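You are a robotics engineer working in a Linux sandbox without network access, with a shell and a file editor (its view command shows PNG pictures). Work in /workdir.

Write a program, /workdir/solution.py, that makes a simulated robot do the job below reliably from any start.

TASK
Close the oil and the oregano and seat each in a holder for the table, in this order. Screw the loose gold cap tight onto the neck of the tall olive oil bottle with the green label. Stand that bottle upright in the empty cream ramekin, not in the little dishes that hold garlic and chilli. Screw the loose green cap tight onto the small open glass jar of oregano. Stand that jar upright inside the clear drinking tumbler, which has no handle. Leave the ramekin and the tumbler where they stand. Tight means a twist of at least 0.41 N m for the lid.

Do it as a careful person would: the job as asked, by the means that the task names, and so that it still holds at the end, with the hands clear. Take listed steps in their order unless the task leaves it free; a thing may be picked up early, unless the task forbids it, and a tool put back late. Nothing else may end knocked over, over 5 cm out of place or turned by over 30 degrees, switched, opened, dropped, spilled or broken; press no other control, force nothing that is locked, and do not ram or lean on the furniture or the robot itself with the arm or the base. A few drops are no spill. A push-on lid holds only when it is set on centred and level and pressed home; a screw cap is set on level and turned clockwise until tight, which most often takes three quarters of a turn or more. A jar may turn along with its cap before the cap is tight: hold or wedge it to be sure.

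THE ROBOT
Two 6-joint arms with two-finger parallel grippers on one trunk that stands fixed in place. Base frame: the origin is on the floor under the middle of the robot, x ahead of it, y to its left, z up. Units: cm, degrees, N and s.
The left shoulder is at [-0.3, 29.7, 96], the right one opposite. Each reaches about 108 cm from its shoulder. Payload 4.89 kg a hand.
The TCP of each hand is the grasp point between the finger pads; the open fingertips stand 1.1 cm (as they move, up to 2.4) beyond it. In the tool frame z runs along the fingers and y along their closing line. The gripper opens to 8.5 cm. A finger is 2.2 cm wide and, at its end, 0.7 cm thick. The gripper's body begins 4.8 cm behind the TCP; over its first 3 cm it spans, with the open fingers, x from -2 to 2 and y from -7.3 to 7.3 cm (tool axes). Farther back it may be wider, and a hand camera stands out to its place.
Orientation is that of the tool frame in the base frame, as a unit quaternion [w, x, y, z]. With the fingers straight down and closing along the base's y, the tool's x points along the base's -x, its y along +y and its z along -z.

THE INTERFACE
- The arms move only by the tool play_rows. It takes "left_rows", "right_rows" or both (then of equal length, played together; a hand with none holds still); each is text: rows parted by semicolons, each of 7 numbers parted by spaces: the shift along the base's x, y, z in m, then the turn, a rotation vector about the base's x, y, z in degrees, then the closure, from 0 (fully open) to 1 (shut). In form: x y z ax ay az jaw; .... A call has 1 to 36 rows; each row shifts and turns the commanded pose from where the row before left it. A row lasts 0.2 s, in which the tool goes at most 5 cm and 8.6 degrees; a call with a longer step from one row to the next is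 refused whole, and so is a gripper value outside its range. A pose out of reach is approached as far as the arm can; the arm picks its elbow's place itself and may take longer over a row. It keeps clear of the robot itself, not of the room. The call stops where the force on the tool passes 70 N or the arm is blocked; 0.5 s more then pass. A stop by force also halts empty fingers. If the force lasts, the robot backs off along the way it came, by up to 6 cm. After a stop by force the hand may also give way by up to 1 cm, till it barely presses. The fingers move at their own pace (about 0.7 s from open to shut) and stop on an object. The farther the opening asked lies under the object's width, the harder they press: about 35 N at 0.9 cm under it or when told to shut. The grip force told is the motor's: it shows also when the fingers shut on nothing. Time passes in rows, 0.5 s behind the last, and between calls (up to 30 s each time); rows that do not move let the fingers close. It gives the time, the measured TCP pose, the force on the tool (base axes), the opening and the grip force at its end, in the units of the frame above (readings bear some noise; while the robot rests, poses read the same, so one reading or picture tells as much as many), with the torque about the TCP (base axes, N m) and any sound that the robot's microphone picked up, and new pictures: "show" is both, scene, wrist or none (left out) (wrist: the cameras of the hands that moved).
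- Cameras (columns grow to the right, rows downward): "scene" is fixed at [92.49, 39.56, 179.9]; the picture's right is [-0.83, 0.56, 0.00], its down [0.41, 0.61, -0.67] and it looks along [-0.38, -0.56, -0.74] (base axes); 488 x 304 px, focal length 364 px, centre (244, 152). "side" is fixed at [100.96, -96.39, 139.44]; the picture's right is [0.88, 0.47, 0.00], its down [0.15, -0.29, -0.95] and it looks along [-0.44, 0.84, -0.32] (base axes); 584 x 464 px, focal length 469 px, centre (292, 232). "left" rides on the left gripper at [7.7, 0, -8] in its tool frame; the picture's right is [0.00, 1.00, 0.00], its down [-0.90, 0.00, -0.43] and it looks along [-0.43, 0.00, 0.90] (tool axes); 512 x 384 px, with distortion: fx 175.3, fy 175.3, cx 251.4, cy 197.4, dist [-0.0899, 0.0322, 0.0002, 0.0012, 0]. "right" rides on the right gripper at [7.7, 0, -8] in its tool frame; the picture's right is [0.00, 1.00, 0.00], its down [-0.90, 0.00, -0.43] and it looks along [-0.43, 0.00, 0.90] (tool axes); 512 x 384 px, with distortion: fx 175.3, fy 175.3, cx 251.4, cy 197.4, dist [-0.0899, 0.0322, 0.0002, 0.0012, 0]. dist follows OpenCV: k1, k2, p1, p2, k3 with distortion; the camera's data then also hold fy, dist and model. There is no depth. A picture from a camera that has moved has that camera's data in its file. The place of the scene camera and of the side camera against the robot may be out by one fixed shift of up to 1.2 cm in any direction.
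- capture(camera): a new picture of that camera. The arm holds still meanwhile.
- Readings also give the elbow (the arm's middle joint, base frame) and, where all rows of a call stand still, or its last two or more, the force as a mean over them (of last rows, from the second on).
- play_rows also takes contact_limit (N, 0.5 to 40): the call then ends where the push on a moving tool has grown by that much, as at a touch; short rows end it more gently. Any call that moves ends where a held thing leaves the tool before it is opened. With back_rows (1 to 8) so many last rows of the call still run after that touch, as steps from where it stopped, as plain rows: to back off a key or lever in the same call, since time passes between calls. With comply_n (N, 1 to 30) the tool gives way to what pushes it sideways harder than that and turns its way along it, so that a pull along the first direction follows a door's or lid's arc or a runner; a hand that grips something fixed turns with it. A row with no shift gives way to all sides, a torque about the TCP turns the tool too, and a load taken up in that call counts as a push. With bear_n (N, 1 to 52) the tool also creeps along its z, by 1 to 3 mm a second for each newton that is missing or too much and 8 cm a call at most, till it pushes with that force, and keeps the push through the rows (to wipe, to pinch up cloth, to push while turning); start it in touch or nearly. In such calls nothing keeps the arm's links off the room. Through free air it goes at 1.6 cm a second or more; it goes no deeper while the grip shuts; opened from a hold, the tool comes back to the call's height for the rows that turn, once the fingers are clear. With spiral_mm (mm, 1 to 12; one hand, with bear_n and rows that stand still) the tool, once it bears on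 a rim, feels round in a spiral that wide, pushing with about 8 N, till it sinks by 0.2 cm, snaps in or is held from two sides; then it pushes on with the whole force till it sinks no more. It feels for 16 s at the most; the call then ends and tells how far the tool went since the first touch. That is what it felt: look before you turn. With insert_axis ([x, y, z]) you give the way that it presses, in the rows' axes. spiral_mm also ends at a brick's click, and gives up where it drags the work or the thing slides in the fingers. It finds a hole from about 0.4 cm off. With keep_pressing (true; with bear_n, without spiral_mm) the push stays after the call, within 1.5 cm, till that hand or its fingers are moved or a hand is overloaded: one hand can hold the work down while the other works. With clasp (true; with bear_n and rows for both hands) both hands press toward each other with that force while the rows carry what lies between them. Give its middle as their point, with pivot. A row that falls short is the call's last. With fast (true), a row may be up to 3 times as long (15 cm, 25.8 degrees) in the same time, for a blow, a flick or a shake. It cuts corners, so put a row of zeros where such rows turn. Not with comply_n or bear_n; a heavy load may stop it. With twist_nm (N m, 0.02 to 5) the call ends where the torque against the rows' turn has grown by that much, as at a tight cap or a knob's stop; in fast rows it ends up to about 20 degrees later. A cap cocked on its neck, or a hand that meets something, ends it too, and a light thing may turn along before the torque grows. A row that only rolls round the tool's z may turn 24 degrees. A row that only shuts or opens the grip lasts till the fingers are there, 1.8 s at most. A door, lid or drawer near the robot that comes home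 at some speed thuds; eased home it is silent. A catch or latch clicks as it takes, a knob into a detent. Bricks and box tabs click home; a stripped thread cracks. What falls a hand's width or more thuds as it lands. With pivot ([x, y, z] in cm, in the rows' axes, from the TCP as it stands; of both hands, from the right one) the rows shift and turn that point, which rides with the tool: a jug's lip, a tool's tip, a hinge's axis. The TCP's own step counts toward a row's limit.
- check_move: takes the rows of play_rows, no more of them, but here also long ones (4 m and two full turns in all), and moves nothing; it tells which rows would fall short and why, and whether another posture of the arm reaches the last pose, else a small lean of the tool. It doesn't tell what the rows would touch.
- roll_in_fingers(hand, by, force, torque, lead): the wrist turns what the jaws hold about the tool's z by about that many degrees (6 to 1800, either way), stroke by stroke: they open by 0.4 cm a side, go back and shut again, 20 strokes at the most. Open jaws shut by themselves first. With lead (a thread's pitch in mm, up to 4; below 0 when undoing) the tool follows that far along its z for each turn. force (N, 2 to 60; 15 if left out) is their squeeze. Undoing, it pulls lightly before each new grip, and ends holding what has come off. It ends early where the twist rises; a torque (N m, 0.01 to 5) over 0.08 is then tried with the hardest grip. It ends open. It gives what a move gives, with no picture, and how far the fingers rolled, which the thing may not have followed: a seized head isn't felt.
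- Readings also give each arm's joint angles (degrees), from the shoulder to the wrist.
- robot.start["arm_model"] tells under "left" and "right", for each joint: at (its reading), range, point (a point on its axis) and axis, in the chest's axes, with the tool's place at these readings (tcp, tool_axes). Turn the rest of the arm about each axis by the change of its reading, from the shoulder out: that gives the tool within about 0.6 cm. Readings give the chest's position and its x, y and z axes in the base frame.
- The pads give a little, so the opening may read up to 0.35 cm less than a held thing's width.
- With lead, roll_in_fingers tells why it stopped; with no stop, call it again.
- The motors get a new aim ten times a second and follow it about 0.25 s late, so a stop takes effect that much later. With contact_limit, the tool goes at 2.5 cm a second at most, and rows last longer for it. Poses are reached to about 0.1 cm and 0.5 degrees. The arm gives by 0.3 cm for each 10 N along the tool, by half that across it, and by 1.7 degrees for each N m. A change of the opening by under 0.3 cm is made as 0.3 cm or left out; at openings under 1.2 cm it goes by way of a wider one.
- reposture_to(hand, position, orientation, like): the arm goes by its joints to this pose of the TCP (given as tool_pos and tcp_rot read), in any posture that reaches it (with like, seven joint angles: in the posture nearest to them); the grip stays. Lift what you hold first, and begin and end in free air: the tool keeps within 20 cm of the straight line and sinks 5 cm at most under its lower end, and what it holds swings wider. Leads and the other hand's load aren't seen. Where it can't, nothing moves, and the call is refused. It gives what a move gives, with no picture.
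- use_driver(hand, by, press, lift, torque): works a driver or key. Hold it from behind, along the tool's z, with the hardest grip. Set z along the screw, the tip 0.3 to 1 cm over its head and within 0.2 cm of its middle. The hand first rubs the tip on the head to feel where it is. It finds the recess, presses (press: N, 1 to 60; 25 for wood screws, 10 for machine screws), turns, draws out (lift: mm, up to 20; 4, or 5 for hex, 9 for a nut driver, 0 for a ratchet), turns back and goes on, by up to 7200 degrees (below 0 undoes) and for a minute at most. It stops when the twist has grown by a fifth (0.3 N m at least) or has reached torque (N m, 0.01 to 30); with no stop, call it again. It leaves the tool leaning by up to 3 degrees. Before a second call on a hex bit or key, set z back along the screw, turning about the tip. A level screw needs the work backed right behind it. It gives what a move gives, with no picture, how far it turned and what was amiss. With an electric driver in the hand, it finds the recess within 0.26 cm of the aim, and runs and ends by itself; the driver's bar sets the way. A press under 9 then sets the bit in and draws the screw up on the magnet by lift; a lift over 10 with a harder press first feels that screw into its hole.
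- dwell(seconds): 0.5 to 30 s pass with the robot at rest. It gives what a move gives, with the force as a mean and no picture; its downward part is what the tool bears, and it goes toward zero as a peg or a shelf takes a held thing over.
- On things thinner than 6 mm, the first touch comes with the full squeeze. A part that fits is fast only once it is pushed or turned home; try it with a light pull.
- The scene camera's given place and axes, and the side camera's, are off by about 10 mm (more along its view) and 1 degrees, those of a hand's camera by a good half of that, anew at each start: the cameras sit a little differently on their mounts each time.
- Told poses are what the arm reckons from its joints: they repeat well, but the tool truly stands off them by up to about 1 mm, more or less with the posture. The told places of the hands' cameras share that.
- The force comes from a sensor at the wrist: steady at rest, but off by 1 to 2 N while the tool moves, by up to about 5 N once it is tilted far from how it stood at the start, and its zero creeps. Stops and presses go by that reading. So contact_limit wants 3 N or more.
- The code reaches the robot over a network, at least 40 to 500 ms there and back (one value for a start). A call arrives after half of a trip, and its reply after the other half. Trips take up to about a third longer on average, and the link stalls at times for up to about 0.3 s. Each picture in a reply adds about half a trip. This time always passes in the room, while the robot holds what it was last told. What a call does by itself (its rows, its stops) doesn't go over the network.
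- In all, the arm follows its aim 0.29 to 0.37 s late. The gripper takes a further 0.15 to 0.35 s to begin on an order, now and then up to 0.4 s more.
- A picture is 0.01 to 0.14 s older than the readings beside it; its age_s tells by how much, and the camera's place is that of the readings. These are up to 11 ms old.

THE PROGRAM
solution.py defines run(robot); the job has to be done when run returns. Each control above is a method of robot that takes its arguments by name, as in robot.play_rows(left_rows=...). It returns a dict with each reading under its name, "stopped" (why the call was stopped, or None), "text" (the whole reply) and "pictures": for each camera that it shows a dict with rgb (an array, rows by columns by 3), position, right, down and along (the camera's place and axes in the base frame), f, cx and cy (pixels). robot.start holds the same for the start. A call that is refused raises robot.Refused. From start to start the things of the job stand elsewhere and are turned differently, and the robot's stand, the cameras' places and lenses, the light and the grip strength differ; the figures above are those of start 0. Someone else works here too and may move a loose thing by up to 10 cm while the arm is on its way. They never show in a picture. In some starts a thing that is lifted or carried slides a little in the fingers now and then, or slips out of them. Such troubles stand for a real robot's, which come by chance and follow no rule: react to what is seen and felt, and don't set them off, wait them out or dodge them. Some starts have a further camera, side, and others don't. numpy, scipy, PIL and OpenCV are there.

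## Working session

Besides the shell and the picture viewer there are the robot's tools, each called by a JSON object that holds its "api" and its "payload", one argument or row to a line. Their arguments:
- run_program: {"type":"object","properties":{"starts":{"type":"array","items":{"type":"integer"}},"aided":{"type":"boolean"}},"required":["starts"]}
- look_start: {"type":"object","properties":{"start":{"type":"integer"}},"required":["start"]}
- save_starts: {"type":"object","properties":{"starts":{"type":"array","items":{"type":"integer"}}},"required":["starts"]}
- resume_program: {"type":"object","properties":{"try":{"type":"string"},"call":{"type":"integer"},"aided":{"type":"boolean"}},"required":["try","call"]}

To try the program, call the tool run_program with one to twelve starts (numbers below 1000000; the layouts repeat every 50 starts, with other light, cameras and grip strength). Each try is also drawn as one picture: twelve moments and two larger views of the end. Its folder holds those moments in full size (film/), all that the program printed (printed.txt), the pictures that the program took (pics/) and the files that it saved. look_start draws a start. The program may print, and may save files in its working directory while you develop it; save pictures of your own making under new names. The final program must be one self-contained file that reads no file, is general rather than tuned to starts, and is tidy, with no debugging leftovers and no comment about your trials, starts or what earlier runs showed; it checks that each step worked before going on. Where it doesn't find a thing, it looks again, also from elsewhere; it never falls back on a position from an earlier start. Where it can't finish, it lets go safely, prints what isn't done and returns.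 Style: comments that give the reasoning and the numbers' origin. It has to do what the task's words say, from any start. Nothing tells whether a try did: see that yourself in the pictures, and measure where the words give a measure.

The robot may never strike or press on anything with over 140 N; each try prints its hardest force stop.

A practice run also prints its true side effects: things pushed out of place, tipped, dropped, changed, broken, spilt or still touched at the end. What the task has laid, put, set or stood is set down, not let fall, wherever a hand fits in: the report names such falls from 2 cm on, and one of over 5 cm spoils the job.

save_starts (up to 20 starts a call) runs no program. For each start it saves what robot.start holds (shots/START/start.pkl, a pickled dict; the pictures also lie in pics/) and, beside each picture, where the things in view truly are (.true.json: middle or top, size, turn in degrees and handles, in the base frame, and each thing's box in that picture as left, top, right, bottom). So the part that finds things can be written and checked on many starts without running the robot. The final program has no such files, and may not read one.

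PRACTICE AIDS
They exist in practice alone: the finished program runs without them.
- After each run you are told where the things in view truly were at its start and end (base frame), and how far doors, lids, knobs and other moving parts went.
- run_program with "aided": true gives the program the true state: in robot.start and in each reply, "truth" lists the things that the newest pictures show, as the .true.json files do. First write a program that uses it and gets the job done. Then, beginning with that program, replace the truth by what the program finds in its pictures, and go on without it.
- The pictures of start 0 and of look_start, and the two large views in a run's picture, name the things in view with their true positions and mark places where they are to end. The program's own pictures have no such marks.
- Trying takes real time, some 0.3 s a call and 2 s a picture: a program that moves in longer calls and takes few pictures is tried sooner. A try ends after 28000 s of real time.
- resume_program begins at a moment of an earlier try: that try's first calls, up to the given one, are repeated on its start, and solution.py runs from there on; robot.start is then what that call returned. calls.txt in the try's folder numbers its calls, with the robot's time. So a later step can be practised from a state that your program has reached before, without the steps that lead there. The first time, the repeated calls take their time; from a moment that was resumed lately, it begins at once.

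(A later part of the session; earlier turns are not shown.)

```bash
cd /workdir && sed -n 900,1400p solution.py
```

```text
            least = min(least, *clear) if height >= floor else BLOCKED
            if least < TIGHT:
                break
        return least

    def grasps(self, thing, grip):
        """Tool poses that grip a thing, the plainest first."""
        hand, height, depth = grip[:3]
        easy = self.rig.arms[hand].easy_yaw(thing.foot)
        if hand == LEFT:
            # The bottle's body is taken by its flat faces. A dip lifts the hand's rear off the counter;
            # but at the neck the fingers are level, or the bottle would hang aslant once its cap lay on them.
            dips = (0,) if grip is HOIST["bottle"] else (4, 20) if grip is HOLD["bottle"] else (4,)
            first, every = (bearing(thing.pose[1][:, 0]), 90) if grip is HOLD["bottle"] else (easy, 10)
            yaws = sorted(wrap(first + np.arange(0, 360, every)), key=lambda yaw: abs(yaw - easy))
            frames = [(side_frame(yaw, dip), 0) for dip in dips for yaw in yaws if -90 < yaw < 70]
        elif grip is RAISE:
            # The more the hand leans back over the cap now, the less it leans once the jar stands.
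            # Beside a neighbour, it may have to take the cap itself, or the foot.
            yaw = bearing(-thing.pose[1][:, 2])
            frames = [(frame, rise) for rise in (0, 3.2, -3) for lean in (45, 35, 25, 10, -10, -25, -45)
                      for frame in (top_frame(yaw, lean), top_frame(yaw + 180, -lean))]
        else:
            # A lean reaches farther, or gets round a neighbour; it lowers a corner of the fingertips.
            yaws = [easy + yaw for yaw in sorted(range(-140, 141, 20), key=abs)]
            if lies(thing.pose[1]):
                yaws = [bearing(side * thing.pose[1][:, 2]) for side in (1, -1)]
            frames = [(top_frame(yaw, lean), 0.017 * abs(lean)) for lean in (0, 12, 24, -12, -24, 36) for yaw in yaws]
        return [(thing.at(height + rise) - depth * frame[:, 2], frame) for frame, rise in frames]

    def lane(self, thing, grip, ignore=(), other_arm=None):
        """A function that gives the margin of the open hand's straight way to a grip, and of the lift after it."""
        gauge = self.gauge(grip.hand, [thing, *ignore], grip.opening, other_arm)
        return lambda pose: self.margin(
            grip.hand, [backed(pose, LANE * share) for share in (0, 0.5, 1)] + [shifted(pose, UP * grip.lift)], gauge)

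    def both_lanes(self, thing, grip, goal):
        """A margin for grasps that also counts the room with the thing upright at the goal, at any yaw."""
        here = self.lane(thing, grip)
        there = self.lane(thing, grip, [t for t in self.things.values() if dist(t.foot[:2], goal[:2]) < 1])
        upright, by_lean = righting(thing.pose[1]), {}

        def margin(grasp):
            lean = tuple(np.round(upright[2] @ np.c_[grasp[0] - thing.foot, grasp[1]], 2))
            if lean not in by_lean:
                turns = (turn(UP * yaw) @ upright for yaw in sorted(range(-180, 180, 20), key=abs))
                by_lean[lean] = best_margin(((goal + t @ (grasp[0] - thing.foot), t @ grasp[1]) for t in turns), there)
            return by_lean[lean] if by_lean[lean] < TIGHT else min(by_lean[lean], here(grasp))
        return margin

    def spots(self, thing, near):
        """Free places for the thing on the counter's front strip, those close to `near` and roomy first."""
        grid = ground_grid((self.edge + thing.shape.radius + 1.5, self.strip[1]), (-40, 30), 1.5).reshape(-1, 3)
        others = self.cylinders(None, [thing])
        free = (np.linalg.norm(grid[:, None, :2] - others[:, :2], axis=2) - others[:, 2]).min(1) - thing.shape.radius
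        if thing.name in HOLD:  # glass keeps as far from the edge as from the other things
            free = np.minimum(free, grid[:, 0] - self.edge - thing.shape.radius)
        cost = np.linalg.norm(grid - above(near, 0), axis=1) - 6 * np.minimum(free, 4)
        return [grid[i] for i in np.argsort(cost) if free[i] > WIDE]

    def vias(self, arm, start, goal, loads):
        """Poses that a way may lead through: behind and above its ends, and scattered between them."""
        (first, joints), (last, end_joints) = start, goal
        top = max(first[0][2], last[0][2])
        for end, back in itertools.product((first, last), (0, 6, 14)):
            x, y, z = backed(end, back)[0]
            for height in (z, *(top + rise for rise in (0, 3, 7, 11, 16, 24, 31))):
                yield np.array([x, y, height]), end[1]
        chance = self.chance
        for spread in np.linspace(2, 16, 200):
            share = chance.uniform()
            x, y = between(first, last, share)[0][:2] + chance.normal(0, spread, 2)
            # The hand turns the way round that its joints allow, and keeps a load upright.
            frame = turn(UP * chance.normal(0, 2 * spread)) @ arm.chain(joints + (end_joints - joints) * share)[0][1]
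            for load in loads:
                if not lies(load.pose[1]):
                    frame = righting(frame @ load.local[1]) @ frame
                ahead = (frame @ load.local[0])[0]
                x = np.clip(x + ahead, *self.strip) - ahead
            yield np.array([x, y, top + chance.choice([0, 0, 0, 4, 9, 16, 24, 31])]), frame

    def route(self, hand, goal, wide):
        """Poses that lead the hand to its goal with the clearance `wide`, or None.

        The cheapest way through the via poses is tried, and the legs that are blocked are struck out.
        """
        arm, gauge, start = self.rig.arms[hand], self.gauge(hand), self.rig.pose(hand)
        nodes = [(start, self.rig.joints(hand)), (goal, arm.solve(goal))]
        if nodes[1][1] is None:
            return None
        ends = [(pose[0], gauge(joints)) for pose, joints in nodes]
        loads = [t for t in self.things.values() if t.hand == hand]
        wanted = np.full(len(ends[0][1]), wide)
        wanted[0] = min(wide, LIFT) if loads else self.HEADROOM
        reach = [t.pose_with(pose)[0][0] for t in loads for pose in (start, goal)] + list(self.strip)
        nearest, farthest = min(reach) - 0.5, max(reach) + 0.5

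        def fits(pose, joints):
            # Tight ends are as they are, but farther from them the way has to widen.
            need = np.min([wanted] + [clear + 0.2 * max(dist(pose[0], point) - 4, 0) for point, clear in ends], 0)
            over_strip = all(nearest < t.pose_with(pose)[0][0] < farthest for t in loads)
            return joints is not None and over_strip and (gauge(joints) > need - 0.2).all()

        def free(a, b):
            count = len(stepped([a[0], b[0]], 2, 8)) - 1
            # A coarse look along the whole leg finds most blocks sooner.
            for step in sorted(range(1, count), key=lambda n: -(n & -n)):
                pose, guess = between(a[0], b[0], step / count), a[1] + (b[1] - a[1]) * step / count
                joints = arm.solve(pose, guess)
                if not fits(pose, joints) or np.abs(joints - guess).max() > 45:
                    return False
            return True

        if free(*nodes):
            return [goal]
        nodes += [node for node in ((pose, arm.solve(pose)) for pose in self.vias(arm, *nodes, loads)) if fits(*node)]
        points = np.array([pose[0] for pose, _ in nodes])
        # A stop costs 3, and rising costs extra: what is carried low cannot fall far.
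        rise = np.maximum(points[:, 2] - points[:2, 2].max(), 0) * (2.0 if loads else 0.1)
        cost = np.linalg.norm(points[:, None] - points, axis=2) + rise + rise[:, None] + 3
        tried = {}
        while len(tried) < 6000:
            before = csgraph.dijkstra(cost, indices=0, return_predecessors=True)[1]
            if before[1] < 0:
                break
            way = [1]
            while way[0]:
                way.insert(0, before[way[0]])
            for leg in zip(way, way[1:]):
                if leg not in tried:
                    tried[leg] = free(nodes[leg[0]], nodes[leg[1]])
                if not tried[leg]:
                    cost[leg] = cost[leg[::-1]] = np.inf
                    break
            else:
                return [nodes[n][0] for n in way[1:]]
        return None

    def travel(self, hand, goals, step=4.0, limit=None):
        """Go to the first of the goals to which there is a way; returns that goal."""
        failed = []
        for goal in goals:
            # A goal much like one that could not be reached is no better.
            if any(alike(goal, other, 4, 40) for other in failed):
                continue
            poses = self.route(hand, goal, WIDE) or self.route(hand, goal, WIDE / 2)
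            if poses:
                self.rig.move(hand, *poses, step=step, limit=limit)
                return goal
            failed.append(goal)
            if len(failed) == 6:
                break
        raise Trouble(f"there is no free way for the {hand} hand")


# ---------------------------------------------------------------- finding things

class Eyes:
    """Finds the things with the hand cameras and keeps their poses up to date."""

    # Position, yaw and lean for the left hand, mirrored for the right: higher than the bottle,
    # and so that each part of the counter is seen from several sides.
    SURVEY = [((46, 15, 126), -10, 35), ((64, 15, 126), -35, 15), ((70, 24, 126), 0, 5),
              ((66, 32, 125), 50, 8), ((64, 45, 125), -60, 15), ((47, 45, 123), 10, 40)]
    # From near by, true outlines score 0.5 to 0.8, and glass before clutter 0.3; an empty place scores 0.1.
    GONE, FAINT, SURE = 0.25, 0.33, 0.42
    ASTRAY = 13.0  # how far from its place a thing is sought that someone may have moved

    def __init__(self, rig, planner, things):
        self.rig, self.planner, self.things = rig, planner, things
        self.speckle, self.rounds = Speckle(), 0
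        self.missed = set()  # the names of things that a picture should have shown, but did not

    def unblocked(self, camera, target, cylinders, other_arm):
        """Whether a narrow cone from the camera to just before the target is free."""
        sight = np.c_[np.linspace(camera, target + 3 * unit(camera - target), 12), np.linspace(0, 1.5, 12)]
        return self.planner.gaps(sight, cylinders, other_arm).min() > 0

    def look(self, hand):
        """Take a picture, and check the places of all loose things that stand in plain view of it."""
        view = self.rig.capture(hand)
        self.speckle.correct([view])
        for thing in self.things.values():
            # Farther off, one picture shows too little; the jar's outline is the faintest.
            if not thing.loose or thing.hand or dist(view.place, thing.middle) > (40 if thing.name == "jar" else 60):
                continue
            if (thing.shape.votes(view, thing.foot[None], thing.pose[1], 0.7)[1].mean() > 0.6 and
                    self.unblocked(view.place, thing.middle, self.planner.cylinders(None, [thing]), view.other_arm)):
                score = thing.shape.fit([view], thing.pose, 0.4)[0]
                if score < self.GONE:
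                    self.missed.add(thing.name)
                elif score > self.SURE:
                    self.missed.discard(thing.name)
        return view

    @staticmethod
    def _scan(shape, views, spots, turns, count):
        """The poses that score best on these spots, with any of these axes; no two are at one place."""
        feet = [spots + (shape.radius * UP - shape.height / 2 * axes[:, 2]) * lies(axes) for axes in turns]
        scores = np.array([shape.score(views, *poses, 1.4) for poses in zip(feet, turns)])
        best = scores.max(0)
        for _ in range(count):
            i = best.argmax()
            t = scores[:, i].argmax()
            yield feet[t][i], turns[t]
            best[np.linalg.norm(spots - spots[i], axis=1) < 3] = -1

    @staticmethod
    def _fallen(shape, views, spots, count):
        """The likeliest poses of the closed jar on its side: all headings are tried round each green spot."""
        spots = above(spots, shape.radius)
        green, turns = greenness(views, spots), [lying(yaw) for yaw in range(0, 360, 10)]
        for _ in range(count):
            apart = np.linalg.norm(spots - spots[green.argmax()], axis=1)
            feet = [spots[apart < 1.6] - (shape.height - 0.9) * axes[:, 2] for axes in turns]
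            scores = np.array([shape.score(views, *poses, 1.4) for poses in zip(feet, turns)])
            t, i = np.unravel_index(scores.argmax(), scores.shape)
            yield feet[t][i], turns[t]
            green[apart < 4] = -1

    def candidates(self, thing, views, grid, taken):
        """The likeliest poses on a grid, the best first: merit, score of the outline alone, pose."""
        shape, spots, colour = thing.shape, grid.reshape(-1, 3), thing.name
        for foot, radius in taken:
            spots = spots[np.linalg.norm(spots[:, :2] - foot[:2], axis=1) > radius + shape.radius - 2]
        # A small, plain outline has many chance rivals, which only the colour rules out.
        count = 12 if thing.name.endswith("cap") else 4
        upright = [turn(UP * yaw) for yaw in ((0, 30, 60) if shape.square else (0,))]
        poses = list(self._scan(shape, views, spots, upright, count))
        if thing.name.endswith("cap") and thing.dropped:
            poses += self._scan(shape, views, spots, [lying(yaw) for yaw in range(0, 360, 30)], count)
        if thing.name == "jar" and thing.tight:
            poses += self._fallen(shape, views, spots, 3)
            colour = "green cap"
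        fits = [shape.fit(views, pose, 0.6, 20) for pose in poses]
        found = [(score - 0.4 * wrong_colour(colour, views, pose, shape.height), score, pose) for score, pose in fits]
        return sorted(found, key=lambda entry: -entry[0])

    def _sweep(self):
        """Pictures of the whole counter from both hands; each round stands a little elsewhere."""
        rig, views = self.rig, []
        if rig.joints(LEFT)[4] < 0:
            rig.reposture(LEFT, (np.array([44.0, 40.0, 132.0]), top_frame(0)), Arm.ABOVE)
        change = (0, 1, -1)[self.rounds % 3]
        self.rounds += 1
        for (x, y, z), yaw, lean in self.SURVEY:
            goals = {hand: (np.array([x - 3.0 * abs(change), side * y, z]), top_frame(side * yaw + 15 * change, lean))
                     for hand, side in ((LEFT, 1), (RIGHT, -1))}
            rig.move_both(goals)
            views += [rig.capture(LEFT), rig.capture(RIGHT)]
        rig.move_both({LEFT: (np.array([44.0, 40.0, 132.0]), top_frame(0)), RIGHT: REST[RIGHT]})
        rig.reposture(LEFT, REST[LEFT], Arm.SIDE)
        return views

    def survey(self):
        """Find all loose things anew. Both hands are empty and high when it starts."""
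        views = self._sweep()
        self.speckle.start(views)
        self.missed.clear()
        edge = self.planner.edge = self.speckle.front_edge(views)
        taken = [(t.foot, t.shape.radius) for t in self.things.values() if not t.loose]
        doubtful = []
        # The things with the clearest outlines come first, and their places are then taken.
        for thing in [t for t in self.things.values() if t.loose]:
            grid = ground_grid((edge + thing.shape.radius, edge + 40), (-62, 62), 0.5)
            found, last = self.candidates(thing, views, grid, taken), [thing.pose] if thing.local else []
            # It is the one thing that idle hands do not pass over: they stay up until its place is sure.
            if thing.name == "bottle" and found[0][0] < self.SURE:
                raise Trouble("the bottle is not found")
            thing.put(found[0][2])
            taken.append((thing.foot, thing.shape.radius))
            if thing.name == "bottle":
                for view in views:
                    view.hide(thing.shape, thing.pose)
                continue
            if thing.name == "ramekin":
                others = [pose[0] for _, score, pose in found[1:] if score > 0.45]
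                self.planner.dishes = [foot for foot in others if dist(foot, thing.foot) > 9]
            rivals = [pose for merit, _, pose in found[:3] if merit > found[0][0] - 0.1]
            if found[0][0] < 0.5 or len(rivals) > 1:
                # One that hardly shows may be hidden by a neighbour, and still be where it was left.
                doubtful.append((thing, last + rivals))
        for thing, rivals in doubtful:
            self.settle(thing, rivals)

    def settle(self, thing, rivals):
        """Find out by close looks at which of these poses the thing stands."""
        for pose in rivals:
            thing.put(pose)
            with contextlib.suppress(Trouble):
                self.locate(thing, RIGHT)
                self.rest(RIGHT)
                return
        thing.put(rivals[0])
        raise Trouble(f"the {thing.name} is not found")

    def rest(self, hand):
        """Take a hand to where it waits."""
        if dist(self.rig.pose(hand)[0], REST[hand][0]) > 1:
            self.planner.travel(hand, [REST[hand]])

    def viewpoints(self, hand, target, subjects, aside, near):
        """Poses that look at a point, from `aside` of the arm's own direction and from `near` on."""
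        planner = self.planner
        yaw = self.rig.arms[hand].easy_yaw(target) + aside
        frame, tilts = (side_frame, (15, 30, 45)) if hand == LEFT else (top_frame, (15, 30, 45, 60, 0))
        options = sorted(itertools.product((0, 5, 10, 17, 25), (0, -20, 20, -40, 40, -70, 70), range(len(tilts))),
                         key=lambda o: o[0] + abs(o[1]) / 4 + 2 * o[2])
        gauge = planner.gauge(hand)
        cylinders, other_arm = planner.cylinders(hand, subjects), self.rig.spheres(OTHER[hand])

        def margin(pose):
            camera = pose[0] + pose[1] @ [7.7, 0, -8]
            room = planner.margin(hand, [pose], gauge, planner.HEADROOM) - 1
            # A view that is partly blocked is a last resort.
            return room if self.unblocked(camera, target, cylinders, other_arm) else min(room, 1.0)
        return roomy((backed((target, frame(yaw + turned, tilts[tilt])), near + farther)
                      for farther, turned, tilt in options), margin)

    def look_at(self, hand, target, subjects, asides=(-35, 35), near=14.0):
        """Pictures of a point from these sides; only the `subjects` may stand in the line of sight."""
        views = []
        for aside in asides:
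            self.planner.travel(hand, self.viewpoints(hand, target, subjects, aside, near))
            views.append(self.look(hand))
        return views

    def seek(self, thing, views):
        """Look for a loose thing round its last place; returns how far off it is, or None."""
        x, y, _ = thing.middle
        front = max(x - self.ASTRAY, self.planner.edge)
        grid = ground_grid((front, front + 2 * self.ASTRAY), (y - self.ASTRAY, y + self.ASTRAY), 0.35)
        taken = [(t.foot, t.shape.radius) for t in self.things.values() if t is not thing and not t.hand]
        found = self.candidates(thing, views, grid, taken)
        offs = [dist((foot + thing.shape.height / 2 * axes[:, 2])[:2], (x, y)) for _, _, (foot, axes) in found]
        # The left hand sees glass from the side, and faintly. That will do where the best match
        # of all lies at the known place: one by chance would lie anywhere.
        if found[0][0] < (self.FAINT if views[0].hand == LEFT and offs[0] < 0.6 else self.SURE):
            return None
        # A fair match at the known place goes before a better one elsewhere.
        fair = max(found[0][0] - 0.15, self.SURE)
        choice = min(range(len(found)), key=lambda i: offs[i] > 1 or found[i][0] < fair)
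        (_, score, pose), off = found[choice], offs[choice]
        # Two views leave the bottle's yaw uncertain by 10 degrees: the known pose stands unless it is clearly worse.
        known_score, known = thing.shape.fit(views, thing.pose, 0.4, 4)
        if off < 1 and known_score > score - 0.06:
            pose = known
        thing.put(pose)
        return off

    def locate(self, thing, hand):
        """Look closely at a standing thing, from more sides if need be, and follow it if it has moved."""
        for asides in ((-35, 35), (0, -70, 70), (-20, 20)):
            views = self.look_at(hand, thing.middle, [thing], asides)
            off = self.seek(thing, views)
            if off is not None and off < 5:
                self.missed.discard(thing.name)
                return views
        raise Trouble(f"the {thing.name} is not where it was seen")

    def follow(self, hand):
        """Find the things that were missed: someone may have moved them into the hands' way."""
        for thing in [t for t in self.things.values() if t.name in self.missed and t.loose and not t.hand]:
            self.locate(thing, hand)
        self.missed.clear()

    def confirm(self, thing, views, reach=0.6, least=SURE):
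        """Whether the last view shows the thing at its place; if so, all the views refine that place."""
        _, pose = thing.shape.fit(views, thing.pose, reach, 10)
        # The two hands' cameras may disagree by 0.4.
        if thing.shape.fit(views[-1:], pose, 0.4)[0] < least:
            return False
        thing.put(pose)
        return True

    def sees_round(self, holder, views):
        """Whether the views show a filled holder at its place: its front scores 0.55 to 0.85."""
        return holder.shape.front().fit(views, holder.pose, 1.0)[0] > 0.48  # by chance, up to 0.45


# ---------------------------------------------------------------- picking and placing

class Hands:
    """Takes things, carries them and sets them down."""

    def __init__(self, rig, planner, eyes, things):
        self.rig, self.planner, self.eyes, self.things = rig, planner, eyes, things

    def load(self, hand):
        """The thing that this hand has taken, or None."""
        return next((thing for thing in self.things.values() if thing.hand == hand), None)

    def holds(self, thing):
        """Whether the thing still keeps the fingers apart; the pads give by 0.35 at most."""
        return self.rig.gap(thing.hand) > thing.grip.width - 0.6

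    def check_hold(self, thing):
        if not self.holds(thing):
            raise Trouble(f"the {thing.name} has slipped out")

    def make_way(self, hand):
        """Send the other hand to rest, unless it is holding something."""
        if not self.load(OTHER[hand]):
            self.eyes.rest(OTHER[hand])

    def take(self, thing, grip, goal=None, views=None):
        """Grip a thing, in a way that also lets the hand hold it at `goal`; `views` have located it already."""
        rig, planner, eyes, hand = self.rig, self.planner, self.eyes, grip.hand
        self.make_way(hand)
        rig.set_gap(hand, grip.opening)
        for again in range(3):
            if not (views and eyes.confirm(thing, views + eyes.look_at(hand, thing.middle, [thing], [0]))):
                views = eyes.locate(thing, hand)
            eyes.follow(hand)
            margin = planner.lane(thing, grip) if goal is None else planner.both_lanes(thing, grip, goal)
            start = planner.travel(hand, (backed(grasp, LANE) for grasp in roomy(planner.grasps(thing, grip), margin)))
            foot, axes = thing.pose
            # It may have been moved while the hand was on its way, and so may a neighbour. Any doubt
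            # sends the hand back; but one that arises twice at the same place is due to the view.
            there = eyes.confirm(thing, views + [eyes.look(hand)], least=eyes.GONE if again else eyes.SURE)
            if there and (again or not eyes.missed):
                break
        else:
            raise Trouble(f"the {thing.name} does not stay at its place")
        change = thing.pose[1] @ axes.T
        self.approach(thing, grip, (thing.foot + change @ (start[0] - foot), change @ start[1]))

    def approach(self, thing, grip, start):
        """Creep down the lane from `start` with open fingers, and shut them on the thing."""
        rig, hand = self.rig, grip.hand
        rig.place(hand, start)
        if rig.feel(hand, backed(start, -LANE), 6, step=0.5):
            rig.move(hand, start, step=1.5)
            raise Trouble(f"the {hand} hand met something on its way to the {thing.name}")
        rig.place(hand, backed(start, -LANE))
        self.shut_on(thing, grip)

    def shut_on(self, thing, grip):
        """Shut the fingers on the thing and check its width."""
        hand, thing.grip = grip.hand, grip
        gap = self.rig.set_gap(hand, 0)
        tcp, frame = self.rig.pose(hand)
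        # The pads push it to their middle.
        closing = unit(frame[:, 1] * [1, 1, 0])
        thing.put(shifted(thing.pose, closing * (closing @ (tcp - thing.at(grip.height)))), hand)
        # The reading is good to 0.1; the bottle's body, 6 degrees askew, is 0.3 wider.
        if abs(gap - grip.width) > 0.4:
            self.release(thing)
            raise Trouble(f"the fingers closed to {gap:.1f} cm on the {thing.name}")

    def release(self, thing, height=0.0):
        """Leave a thing that rests at this height over the counter; the fingers draw straight back."""
        rig, hand, (foot, axes) = self.rig, thing.hand, thing.pose
        thing.put((foot, axes) if lies(axes) else (above(foot, height), righting(axes) @ axes))
        tool = rig.pose(hand)
        # The bottle may hang by its cap, and would then go along with a finger. So the hand
        # first hands over the weight (0.2 press with 13 N), and opens on its way further down.
        if thing.grip is HOIST["bottle"]:
            rig.move(hand, shifted(tool, -0.2 * UP), step=0.2)
            tool = shifted(tool, -1.2 * UP)
        rig.set_gap(hand, thing.grip.opening)
        rig.move(hand, tool, backed(tool, LANE), step=1.5)

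    def carry(self, thing, places, height, lift=LIFT, into=None, other_arm=None):
        """Bring a held thing to `height` over the first of the places where it can be let go."""
        rig, planner, hand = self.rig, self.planner, thing.hand
        if hand == LEFT:
            # Its camera has only looked ahead: the right one checks what stands along the way.
            self.eyes.look(RIGHT)
            self.eyes.follow(RIGHT)
            self.eyes.rest(RIGHT)
        if thing.lowest < lift - 0.2:
            rig.move(hand, shifted(rig.pose(hand), UP * (lift - thing.lowest)), step=1.2)
        self.check_hold(thing)
        gauge = planner.gauge(hand, [thing, into], thing.grip.opening, other_arm)

        def options():
            for foot in places:
                # The right hand turns no more than it must; the left one ends with its wrist free.
                first = 0 if hand == RIGHT else rig.arms[LEFT].easy_yaw(foot) - bearing(rig.pose(LEFT)[1][:, 2])
                yield from (thing.tool_for(foot, first + yaw) for yaw in sorted(range(-180, 180, 15), key=abs))

        def margin(pose):
            return planner.margin(hand, [pose, shifted(pose, UP * height), backed(pose, LANE)], gauge)
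        # A bottle that slides down onto the counter takes its 6 N off the hand, and must not be dragged on.
        limit = 4.5 if thing.grip is HOLD["bottle"] else None
        planner.travel(hand, (shifted(pose, UP * height) for pose in roomy(options(), margin)), 2.5, limit)
        self.check_hold(thing)

    def lower(self, thing, foot):
        """Let a held thing down toward `foot` till it touches; returns how high over it that was."""
        rig, hand = self.rig, thing.hand
        rig.place(hand, thing.tool_for(np.r_[foot[:2], thing.foot[2]]))
        rig.feel(hand, thing.tool_for(foot - 2 * UP), 4)  # a light thing may have slid up by over 1
        self.check_hold(thing)
        return thing.foot[2] - foot[2]

    def set_down(self, thing, places):
        """Carry a held thing to one of these places on the counter and leave it there, upright."""
        self.carry(thing, places, HOVER if thing.foot[2] > COUNTER + 2 else LIFT)
        if self.lower(thing, above(thing.foot, 0)) > HOVER + 0.3:
```

```bash
cd /workdir && sed -n 1400,1834p solution.py
```

```text
        if self.lower(thing, above(thing.foot, 0)) > HOVER + 0.3:
            raise Trouble(f"the {thing.name} met something above the counter")
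        self.release(thing)

    def shift(self, vessel, places):
        """Move a standing vessel to one of these places; one that slides down on the way is taken anew."""
        for _ in range(5):
            if not vessel.hand:
                self.take(vessel, MOVE[vessel.name], places[0])
            try:
                return self.set_down(vessel, places)
            except Stopped:
                self.check_hold(vessel)
                self.lay(vessel)
        raise Trouble(f"the {vessel.name} is stopped again and again")

    def caught(self, unloaded):
        """Whether the held cap is over the held neck: then, and only then, a push aside meets force.

        Of the 0.7 from side to side, 0.25 is play, and the two arms resist the rest with about 5 N;
        the reading's own scatter is 1.5. `unloaded` is the upward force that it shows in free air.
        """
        rig, resisted = self.rig, 0.0
        # Friction on the rim must not pass for a catch. So the cap is lifted by 0.35, and the
        # friction of what pressure remains (0.6 of it) is taken off the count.
        middle, across = shifted(rig.pose(RIGHT), 0.35 * UP), rig.pose(LEFT)[1][:, 1]
        for side in (-1, 1):
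            rig.move(RIGHT, shifted(middle, 0.35 * side * across), step=0.4)
            force = rig.state["right_force"]
            resisted -= side * (across @ force) + 0.6 * max(force[2] - unloaded, 0)
        rig.move(RIGHT, middle, shifted(middle, -0.3 * UP), step=0.4)
        return resisted > 2.1

    def insert(self, thing, foot, into, is_in):
        """Let a held thing down past a rim to its seat at `foot`; returns whether it got there, as `is_in` tells."""
        rig, hand = self.rig, thing.hand
        hover = rig.pose(hand)
        self.lower(thing, foot)
        if is_in():
            return True
        # The ramekin leaves 0.3 of play and a cap less: feel round on the rim. The tumbler would tip.
        if into.name != "tumbler":
            rig.play({hand: [rig.pose(hand)] * 4}, bear_n=9, spiral_mm=6, insert_axis=[0, 0, -1])
            self.check_hold(thing)
            # A search that ends in the seat may end leaning on its side.
            rig.move(hand, thing.tool_for(np.r_[foot[:2], thing.foot[2]]), step=0.4)
            if is_in():
                return True
        rig.move(hand, hover, step=0.8)
        return False

    def touch_down(self, thing):
        """Let a held thing straight down till it touches."""
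        self.rig.feel(thing.hand, shifted(self.rig.pose(thing.hand), -UP * (thing.lowest + 2)), 4)

    def lay(self, thing):
        """Leave a held thing on the counter where it is, and as it is."""
        self.touch_down(thing)
        self.release(thing)

    def take_aside(self, thing, grip, room):
        """Bring a fallen thing, as it lies, over a free place; `room` gives a margin for the tool's pose there."""
        rig, planner = self.rig, self.planner
        self.take(thing, grip)
        rig.move(RIGHT, shifted(rig.pose(RIGHT), UP * LIFT), step=1.2)
        (tcp, frame), middle, gauge = rig.pose(RIGHT), thing.middle, planner.gauge(RIGHT, gap=grip.opening)

        def options():
            # With its top toward the arm, the hand can lean back over it.
            for spot, aside in itertools.product(planner.spots(thing, middle), sorted(range(-180, 180, 30), key=abs)):
                change = turn(UP * (rig.arms[RIGHT].easy_yaw(spot) + aside - bearing(thing.foot - middle)))
                yield np.r_[spot[:2], middle[2]] + change @ (tcp - middle), change @ frame

        def margin(pose):
            clear = planner.margin(RIGHT, [pose, backed(pose, LANE)], gauge)
            return clear if clear < TIGHT else min(clear, room(shifted(pose, -UP * LIFT)))
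        planner.travel(RIGHT, roomy(options(), margin), 2.5)
        self.check_hold(thing)

    def room_to_raise(self, jar, pose):
        """The margin with which the hand could stand the jar up if it lay at this pose."""
        planner, now = self.planner, (jar.pose, jar.hand)
        jar.put(pose)
        room = best_margin(planner.grasps(jar, RAISE), planner.both_lanes(jar, RAISE, planner.spots(jar, jar.foot)[0]))
        jar.put(*now)
        return room

    def set_up(self, jar):
        """Stand the fallen jar upright again."""
        if self.room_to_raise(jar, jar.pose) < 1.0:
            self.take_aside(jar, RAISE, lambda tool: self.room_to_raise(jar, jar.pose_with(tool)))
            self.lay(jar)
        spots = self.planner.spots(jar, jar.foot)
        self.take(jar, RAISE, spots[0])
        self.set_down(jar, spots)

    @staticmethod
    def quarter_turns(cap, tool):
        """Pairs of tool poses that turn the cap held at `tool` from an end onto its side, and on to its other end.

        The hand leans less to the side of its camera. The cap's middle lies 0.45 behind the fingertips
        and as far toward their corner that is low while it stands: so both corners clear the counter.
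        """
        foot, axes = cap.pose_with(tool)
        end, side, depth = cap.shape.height / 2, cap.shape.radius, tip_reach(cap.grip.width) - 0.45

        def pose(lean, height, aside):
            frame = top_frame(bearing(tool[1][:, 1]) - 90, lean)
            return above(foot + end * axes[:, 2], height) - frame @ [aside, 0, depth], frame
        onto_side = [] if lies(axes) else [(pose(-50, end, -0.45), pose(40, side, -0.45))]
        return onto_side + [(pose(-50, side, 0.45), pose(40, end, 0.45))]

    def turn_over(self, cap):
        """Bring a dropped cap from its side onto an end, or from one end onto the other."""
        rig, grip = self.rig, MOVE[cap.name]
        gauge = self.planner.gauge(RIGHT, [cap], grip.opening)

        def room(tool):
            turns = self.quarter_turns(cap, tool)
            return self.planner.margin(RIGHT, [*turns[0], backed(turns[-1][1], LANE)], gauge)
        self.take_aside(cap, grip, room)
        self.touch_down(cap)
        place, rise = above(cap.middle, 0), 1.5 * UP  # so high, a swing keeps its rim off the counter
        for first, last in self.quarter_turns(cap, rig.pose(RIGHT)):
            rig.set_gap(RIGHT, grip.width + 1.2)
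            rig.move(RIGHT, shifted(rig.pose(RIGHT), rise), shifted(first, rise), first, step=2)
            rig.set_gap(RIGHT, 0)
            self.check_hold(cap)
            rig.move(RIGHT, shifted(first, rise), shifted(last, rise), step=2)
            rig.feel(RIGHT, last, 4)
        cap.put((place, np.eye(3)), RIGHT)
        cap.inverted = False
        self.release(cap)

    def let_go(self):
        """Set down whatever the hands hold, and take them clear."""
        for hand in (RIGHT, LEFT):
            thing = self.load(hand)
            # What is held high may be over a rim, and goes to a free place first.
            if thing and self.holds(thing) and thing.lowest > LIFT + 0.3 and not lies(thing.pose[1]):
                with contextlib.suppress(Trouble):
                    self.set_down(thing, self.planner.spots(thing, thing.foot))
            if self.load(hand) and self.holds(thing):
                self.lay(thing)
            elif self.load(hand):
                thing.lose()
            self.eyes.rest(hand)


# ---------------------------------------------------------------- the job

class Job:
    """The four steps, each of which can be taken up again after trouble."""

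    TWIST = 0.62  # N m: half as much again as the 0.41 asked for, as the wrist's reading is off by up to 0.1
    SEATED, HOME = 0.7, 0.35  # a cap's top over the mouth: as it rests on the thread, and when tight
    HALF_THREAD = 135  # degrees: a cap that jams before half of its three quarters of a turn is cocked
    FLOORS = {"ramekin": 0.8, "tumbler": 1.2}  # how high over the counter a holder's floor lies
    ATTEMPTS = 6  # for each step

    def __init__(self, robot):
        self.rig = Rig(robot)
        self.things = {name: Thing(name, self.rig) for name in SHAPES}
        self.planner = Planner(self.rig, self.things)
        self.eyes = Eyes(self.rig, self.planner, self.things)
        self.hands = Hands(self.rig, self.planner, self.eyes, self.things)
        self.sets = [[self.things[name] for name in names]
                     for names in (("bottle", "gold cap", "ramekin"), ("jar", "green cap", "tumbler"))]

    # ------------------------------------------------------------ making room

    def screwing_poses(self, vessel):
        """Upright tool poses on the cap of a vessel, those nearest the hand's present yaw first."""
        now = bearing(-self.rig.pose(RIGHT)[1][:, 0])
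        tcp = vessel.at(vessel.mouth + self.SEATED + 0.6)  # the pads cover all but 0.2 of the cap
        return [(tcp, top_frame(now + yaw)) for yaw in sorted(range(-180, 180, 15), key=abs)]

    def screwing_margin(self, vessel, left_arm):
        """A margin for those poses: the wrist swings 35 degrees either way, and the cap comes from above."""
        # On the jar the hands are only 1 apart, which will do, as both are exactly where they are told.
        gauge = self.planner.gauge(RIGHT, [vessel], 5.5, left_arm - [0, 0, 0, 0.9])
        return lambda pose: self.planner.margin(
            RIGHT, [shifted(pose, 3 * UP)] + [(pose[0], turn(UP * a) @ pose[1]) for a in (0, -35, 35)], gauge)

    def vice(self, vessel, cap):
        """The margin of the left hand's grip on the vessel, and that arm's bulk at the grip and before it."""
        arm = self.rig.arms[LEFT]
        lane = self.planner.lane(vessel, HOLD[vessel.name], [cap], self.planner.at_rest(RIGHT))
        hold = next(roomy(self.planner.grasps(vessel, HOLD[vessel.name]), lane), None)
        if hold is None:
            return BLOCKED, None, None
        joints = arm.solve(hold)
        return lane(hold), arm.spheres(joints, HOLD[vessel.name].width), arm.spheres(
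            arm.solve(backed(hold, LANE), joints), OPEN)

    def working_room(self, vessel, cap, foot):
        """The margin with which both hands could close the vessel if it stood at `foot`."""
        planner, arms, stood = self.planner, self.rig.arms, vessel.pose
        if arms[RIGHT].solve((above(foot, vessel.mouth + 6), top_frame(20))) is None:
            return BLOCKED
        if dist(foot, vessel.foot) > 0.1:
            vessel.put((foot, turn(UP * arms[LEFT].easy_yaw(foot))))  # on its way it can be turned to suit
        room, left_arm, _ = self.vice(vessel, cap)
        if room >= TIGHT:
            room = min(room, best_margin(self.screwing_poses(vessel), self.screwing_margin(vessel, left_arm)))
        if room >= TIGHT:
            lane = planner.lane(cap, MOVE[cap.name], [], planner.at_rest(LEFT))
            room = min(room, best_margin(planner.grasps(cap, MOVE[cap.name]), lane))
        vessel.put(stood)
        return room

    def bring(self, vessel, cap):
        """See that the vessel stands where both hands have room to work on it."""
        if self.working_room(vessel, cap, vessel.foot) >= 1.0:
            return
        spots = self.planner.spots(vessel, vessel.foot)
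        spot = next(roomy(spots, lambda foot: self.working_room(vessel, cap, foot)), None)
        if spot is None:
            raise Trouble(f"there is no room to work on the {vessel.name}")
        self.hands.shift(vessel, [spot])

    def fetch(self, cap, vessel):
        """Take the cap, which often lies where the left arm will be, and rest it on the counter aside of that."""
        if cap.dropped:
            self.hands.make_way(RIGHT)
            self.eyes.locate(cap, RIGHT)
            if cap.inverted or lies(cap.pose[1]):
                self.hands.turn_over(cap)
        self.hands.take(cap, MOVE[cap.name], vessel.at(vessel.mouth))
        _, holding, coming = self.vice(vessel, cap)
        if holding is None:
            raise Trouble(f"there is no room to hold the {vessel.name}")
        self.hands.carry(cap, [cap.foot] + self.planner.spots(cap, cap.foot), LIFT,
                         other_arm=np.vstack([holding, coming]) + [0, 0, 0, 1])
        self.hands.lower(cap, above(cap.foot, 0))
        cap.put((above(cap.foot, 0), cap.pose[1]), RIGHT)  # the touch tells how far it has slid in the fingers

    # ------------------------------------------------------------ closing

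    def note_cap(self, vessel, cap, on):
        """Keep book: on its vessel the cap is part of that one's outline, and no thing of its own."""
        vessel.shape = SHAPES[vessel.name]
        if on:
            vessel.shape = vessel.shape.capped(cap.shape, vessel.mouth + self.HOME)
            self.things.pop(cap.name)
            cap.screwed = 0
        else:
            self.things[cap.name] = cap

    def seat(self, cap, vessel):
        """Set the held cap on the mouth of the held vessel, and leave it there with the hand open."""
        hands, depth = self.hands, cap.shape.height - self.SEATED
        seat = vessel.at(vessel.mouth - depth)
        hands.carry(cap, [seat], depth + HOVER, into=vessel)
        unloaded = self.rig.state["right_force"][2]

        def is_on():
            # The height alone would not tell: rim and seat are 1.2 apart, and a cap may slide up in the fingers.
            return -1.3 < cap.foot[2] - seat[2] < depth - 0.25 and hands.caught(unloaded)
        if not hands.insert(cap, seat, vessel, is_on):
            cap.inverted = cap.dropped  # its outline is the same either way up
            raise Trouble(f"the {cap.name} stopped on the rim of the {vessel.name}")
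        # Let go, the cap levels itself on the thread.
        self.rig.set_gap(RIGHT, cap.grip.width + 1.2)
        self.note_cap(vessel, cap, on=True)

    def roll(self, cap, by):
        """Turn the cap clockwise, stroke by stroke, on a thread of 3 mm; returns whether the twist stopped it."""
        reply = self.rig.call("roll_in_fingers", hand=RIGHT, by=by, force=20, torque=self.TWIST,
                              lead=math.copysign(3, by))
        self.rig.closure[RIGHT] = 1 - self.rig.gap(RIGHT) / OPEN
        cap.screwed = max(cap.screwed + math.copysign(reply["fingers rolled"], by), 0)
        return "torque" in (reply["stopped"] or "")

    def pinch(self, cap, vessel):
        """Shut the fingers on the seated cap, and see that it is there: the bare neck is 0.6 narrower."""
        rig = self.rig
        if rig.set_gap(RIGHT, 0) < cap.grip.width - 0.3:
            self.note_cap(vessel, cap, on=False)
            cap.lose()
            rig.set_gap(RIGHT, cap.grip.opening)
            rig.move(RIGHT, backed(rig.pose(RIGHT), 3.5), step=1.5)
            raise Trouble(f"the {cap.name} has fallen off")

    def tighten(self, cap, vessel):
        """Screw the seated cap on, and try it with a pull. One that did not take ends in the hand again."""
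        rig = self.rig
        pose = next(roomy(self.screwing_poses(vessel), self.screwing_margin(vessel, rig.spheres(LEFT))), None)
        if pose is None:
            raise Trouble(f"there is no room to turn the {cap.name}")
        if not alike(rig.pose(RIGHT), pose, 1.5, 4):
            rig.set_gap(RIGHT, cap.grip.opening)
            rig.move(RIGHT, backed(rig.pose(RIGHT), 3.5), step=1.5)
            self.planner.travel(RIGHT, [shifted(pose, 3 * UP)], step=2.5)
        rig.place(RIGHT, pose)
        self.pinch(cap, vessel)

        stopped = self.roll(cap, 720)
        tight = stopped and cap.screwed >= self.HALF_THREAD
        if stopped and not tight:
            self.roll(cap, -cap.screwed - 30)
        self.pinch(cap, vessel)
        cap.put((vessel.at(vessel.mouth + self.SEATED - cap.shape.height), np.eye(3)), RIGHT)
        # The arms give 0.4 under 8 N, and the pads can slide 1.6 up the cap: only a free cap comes along for 3.
        grasp = rig.pose(RIGHT)
        if rig.feel(RIGHT, shifted(grasp, 3 * UP), 8, step=0.12) or not self.hands.holds(cap):
            vessel.tight = tight
            rig.feel(RIGHT, grasp, 8, step=0.2)  # in case the vessel has been lifted
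            rig.set_gap(RIGHT, cap.grip.opening)
        else:
            self.note_cap(vessel, cap, on=False)
        rig.move(RIGHT, shifted(grasp, 3 * UP), step=1.5)

    def close(self, vessel, cap):
        """Screw the cap tight onto the vessel, which ends in the left hand."""
        views = None
        if cap.name in self.things:
            self.bring(vessel, cap)
        if vessel.name == "jar":
            # Its glass shows best from above, so the right hand looks at it for the left one.
            self.hands.make_way(RIGHT)
            views = self.eyes.locate(vessel, RIGHT)
        if cap.name in self.things:
            self.fetch(cap, vessel)
        self.hands.take(vessel, HOLD[vessel.name], views=views)
        for _ in range(3):
            if cap.name in self.things:
                self.seat(cap, vessel)
            self.tighten(cap, vessel)
            if vessel.tight:
                return
        raise Trouble(f"the {cap.name} does not come tight")

    # ------------------------------------------------------------ standing in the holders

    def stand(self, vessel, holder):
        """Stand the closed vessel in its holder."""
        hands, eyes = self.hands, self.eyes
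        hand, floor = HOIST[vessel.name].hand, self.FLOORS[holder.name]
        eyes.rest(RIGHT)
        if lies(vessel.pose[1]):
            hands.set_up(vessel)
        elif hand == LEFT and dist(vessel.foot, holder.foot) > 25:
            # Across the counter the left hand cannot reach as high as the neck: bring the bottle near first.
            hands.shift(vessel, self.planner.spots(vessel, holder.foot))
        elif vessel.hand:
            hands.release(vessel)
        hands.make_way(hand)
        eyes.locate(holder, hand)
        hands.take(vessel, HOIST[vessel.name], above(holder.foot, floor))
        hands.carry(vessel, [above(holder.foot, floor)], vessel.grip.lift - floor, vessel.grip.lift, holder)
        # From above, the camera sees the rim round the load; the left one's view is blocked by its hand.
        if hand == RIGHT and not eyes.confirm(holder, [eyes.look(RIGHT)]):
            raise Trouble(f"the {holder.name} is not under the {vessel.name}")
        self.set_in(vessel, holder)

    def set_in(self, vessel, holder):
        """Set the held vessel down on the floor of the holder under it, and see that it stands there."""
        floor, rim, vessel.dropped = self.FLOORS[holder.name], holder.shape.height, False
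        if not self.hands.insert(vessel, above(holder.foot, floor), holder, lambda: vessel.lowest < (floor + rim) / 2):
            raise Trouble(f"the {vessel.name} stopped on the rim of the {holder.name}")
        self.hands.release(vessel, floor)
        if not self.stands_in(vessel, holder):
            raise Trouble(f"the {vessel.name} is not seen upright in the {holder.name}")
        vessel.loose = holder.loose = False

    def stand_anew(self, vessel, holder):
        """A vessel that has fallen into its holder has not been stood there: lift it, and seat it by touch."""
        print(f"The {vessel.name} has fallen into the {holder.name}; it is taken up and set down.")
        rig, planner, grip = self.rig, self.planner, HOIST[vessel.name]
        rig.set_gap(grip.hand, grip.opening)
        grasps = roomy(planner.grasps(vessel, grip), planner.lane(vessel, grip, [holder]))
        self.hands.approach(vessel, grip, planner.travel(grip.hand, (backed(grasp, LANE) for grasp in grasps)))
        rig.move(grip.hand, shifted(rig.pose(grip.hand), UP * LIFT), step=1.2)
        self.set_in(vessel, holder)

    def stands_in(self, vessel, holder):
        """Look whether the vessel, closed and upright, stands in the holder."""
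        hand = HOIST[vessel.name].hand
        views = self.eyes.look_at(hand, holder.at(vessel.shape.height / 2), [vessel, holder])
        # The vessel has at most 1.3 of play; beside the holder it would be 5 or more from its middle.
        vessel.put((above(holder.foot, self.FLOORS[holder.name]), vessel.pose[1]))
        return self.eyes.confirm(vessel, views, 1.6) and self.eyes.sees_round(holder, views)

    # ------------------------------------------------------------ the whole

    def undone(self):
        """The steps that remain, in their order."""
        steps = []
        for vessel, cap, holder in self.sets:
            steps += [f"screwing the {cap.name} onto the {vessel.name}"] * (not vessel.tight)
            steps += [f"standing the {vessel.name} in the {holder.name}"] * vessel.loose
        return steps

    def work(self):
        """Do what remains, beginning with a fresh look at the counter."""
        if self.eyes.rounds:
            self.hands.let_go()
            for vessel, _, holder in self.sets:
                # One that was lost over its holder may well have landed in it.
                over = vessel.tight and vessel.loose and dist(vessel.foot[:2], holder.foot[:2]) < holder.shape.radius
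                if over and self.stands_in(vessel, holder):
                    if vessel.dropped:
                        self.stand_anew(vessel, holder)
                    vessel.loose = holder.loose = False
            self.hands.let_go()
        if self.undone():
            self.eyes.survey()
        for vessel, cap, holder in self.sets:
            if not vessel.tight:
                self.close(vessel, cap)
            if vessel.loose:
                self.stand(vessel, holder)

    def do(self):
        """Work until all is done or one step has failed too often; then let go and tell how things stand."""
        failures = collections.Counter()
        while self.undone() and failures[self.undone()[0]] < self.ATTEMPTS:
            try:
                self.work()
            except Trouble as trouble:
                failures[self.undone()[0]] += 1
                print(f"Trouble in {self.undone()[0]}: {trouble}.")
        for _ in range(2):
            try:
                self.hands.let_go()
                break
            except Trouble as trouble:
                print(f"Trouble in letting go: {trouble}.")
        undone = self.undone()
        print("Not done: " + "; ".join(undone) if undone else "Both are closed and stand in their holders.")


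def run(robot):
    Job(robot).do()
```

View /workdir/runs/041_start47/film.png

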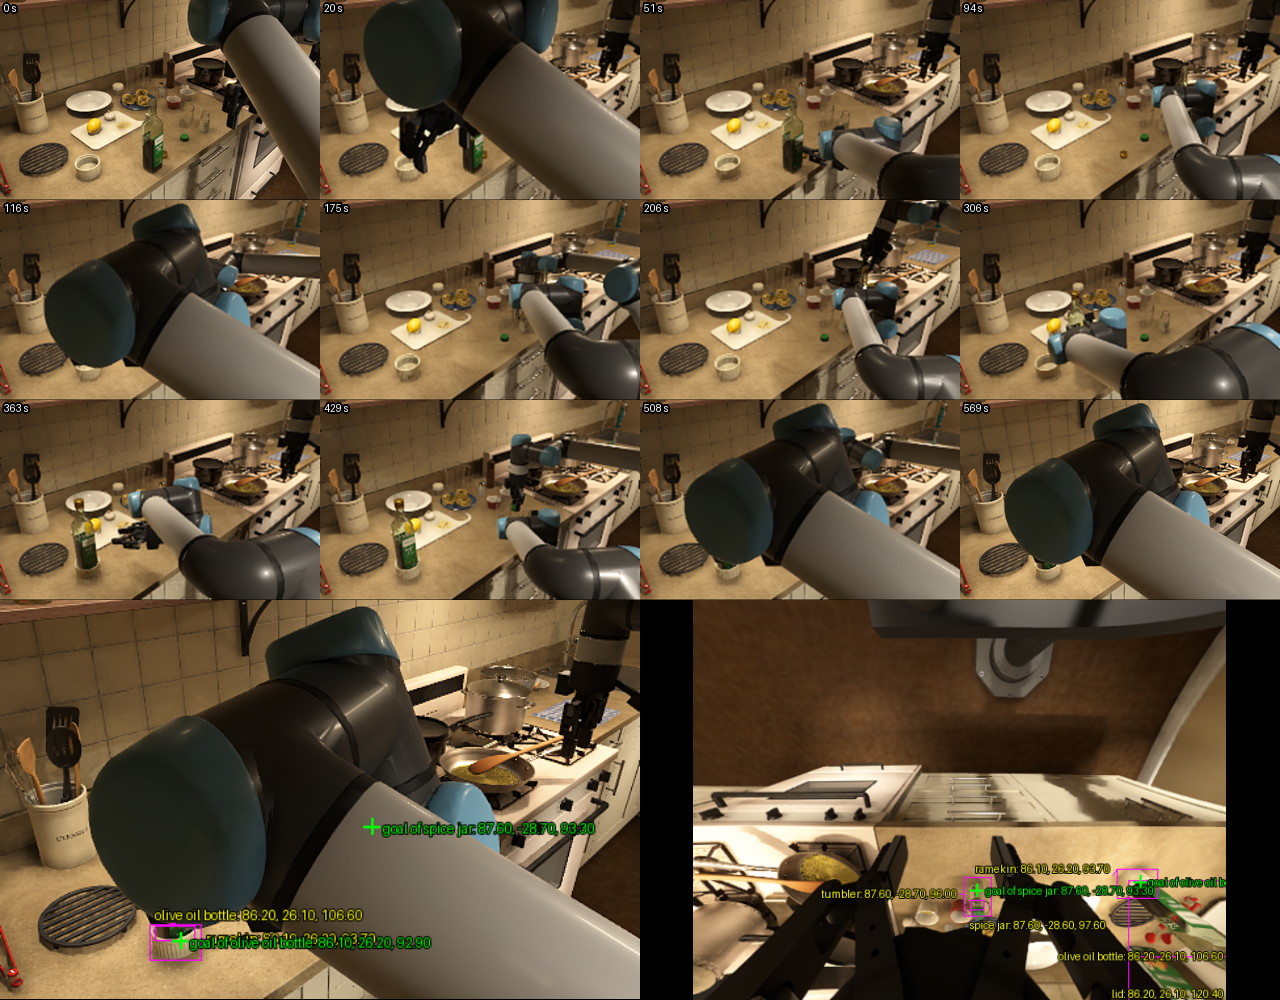

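View /workdir/runs/041_start40/film.png

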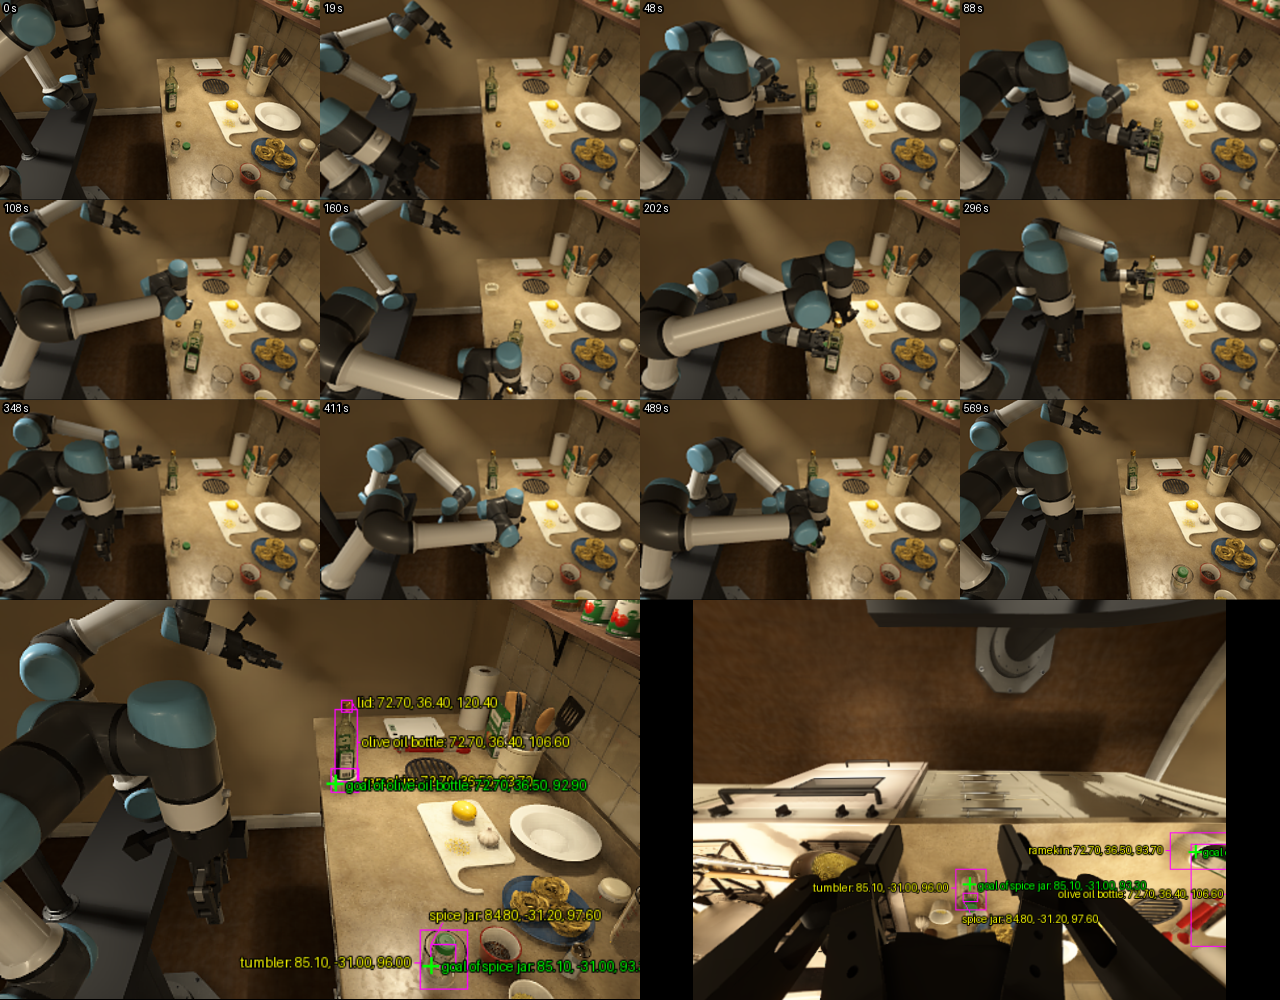

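```bash
cd /workdir/runs/041_start47 && ls . film && ls pics | wc -l && ls pics | tail -8 && cat printed.txt && grep -n "roll_in" calls.txt | cut -c1-400; head -5 calls.txt | cut -c1-300
```

```text
.:
calls.txt
film
film.png
pics
printed.txt
solution.py

film:
00_0s.png
01_20s.png
02_51s.png
03_94s.png
04_116s.png
05_175s.png
06_206s.png
07_306s.png
08_363s.png
09_429s.png
10_508s.png
11_569s.png
106
221_right.json
221_right.png
228_right.json
228_right.png
233_right.json
233_right.png
235_right.json
235_right.png
Both are closed and stand in their holders.
82:82 258.3 s roll_in_fingers
165:165 482.3 s roll_in_fingers
1 2.1 s play_rows
2 2.2 s capture
3 2.3 s capture
4 4.5 s play_rows
5 4.5 s capture
```

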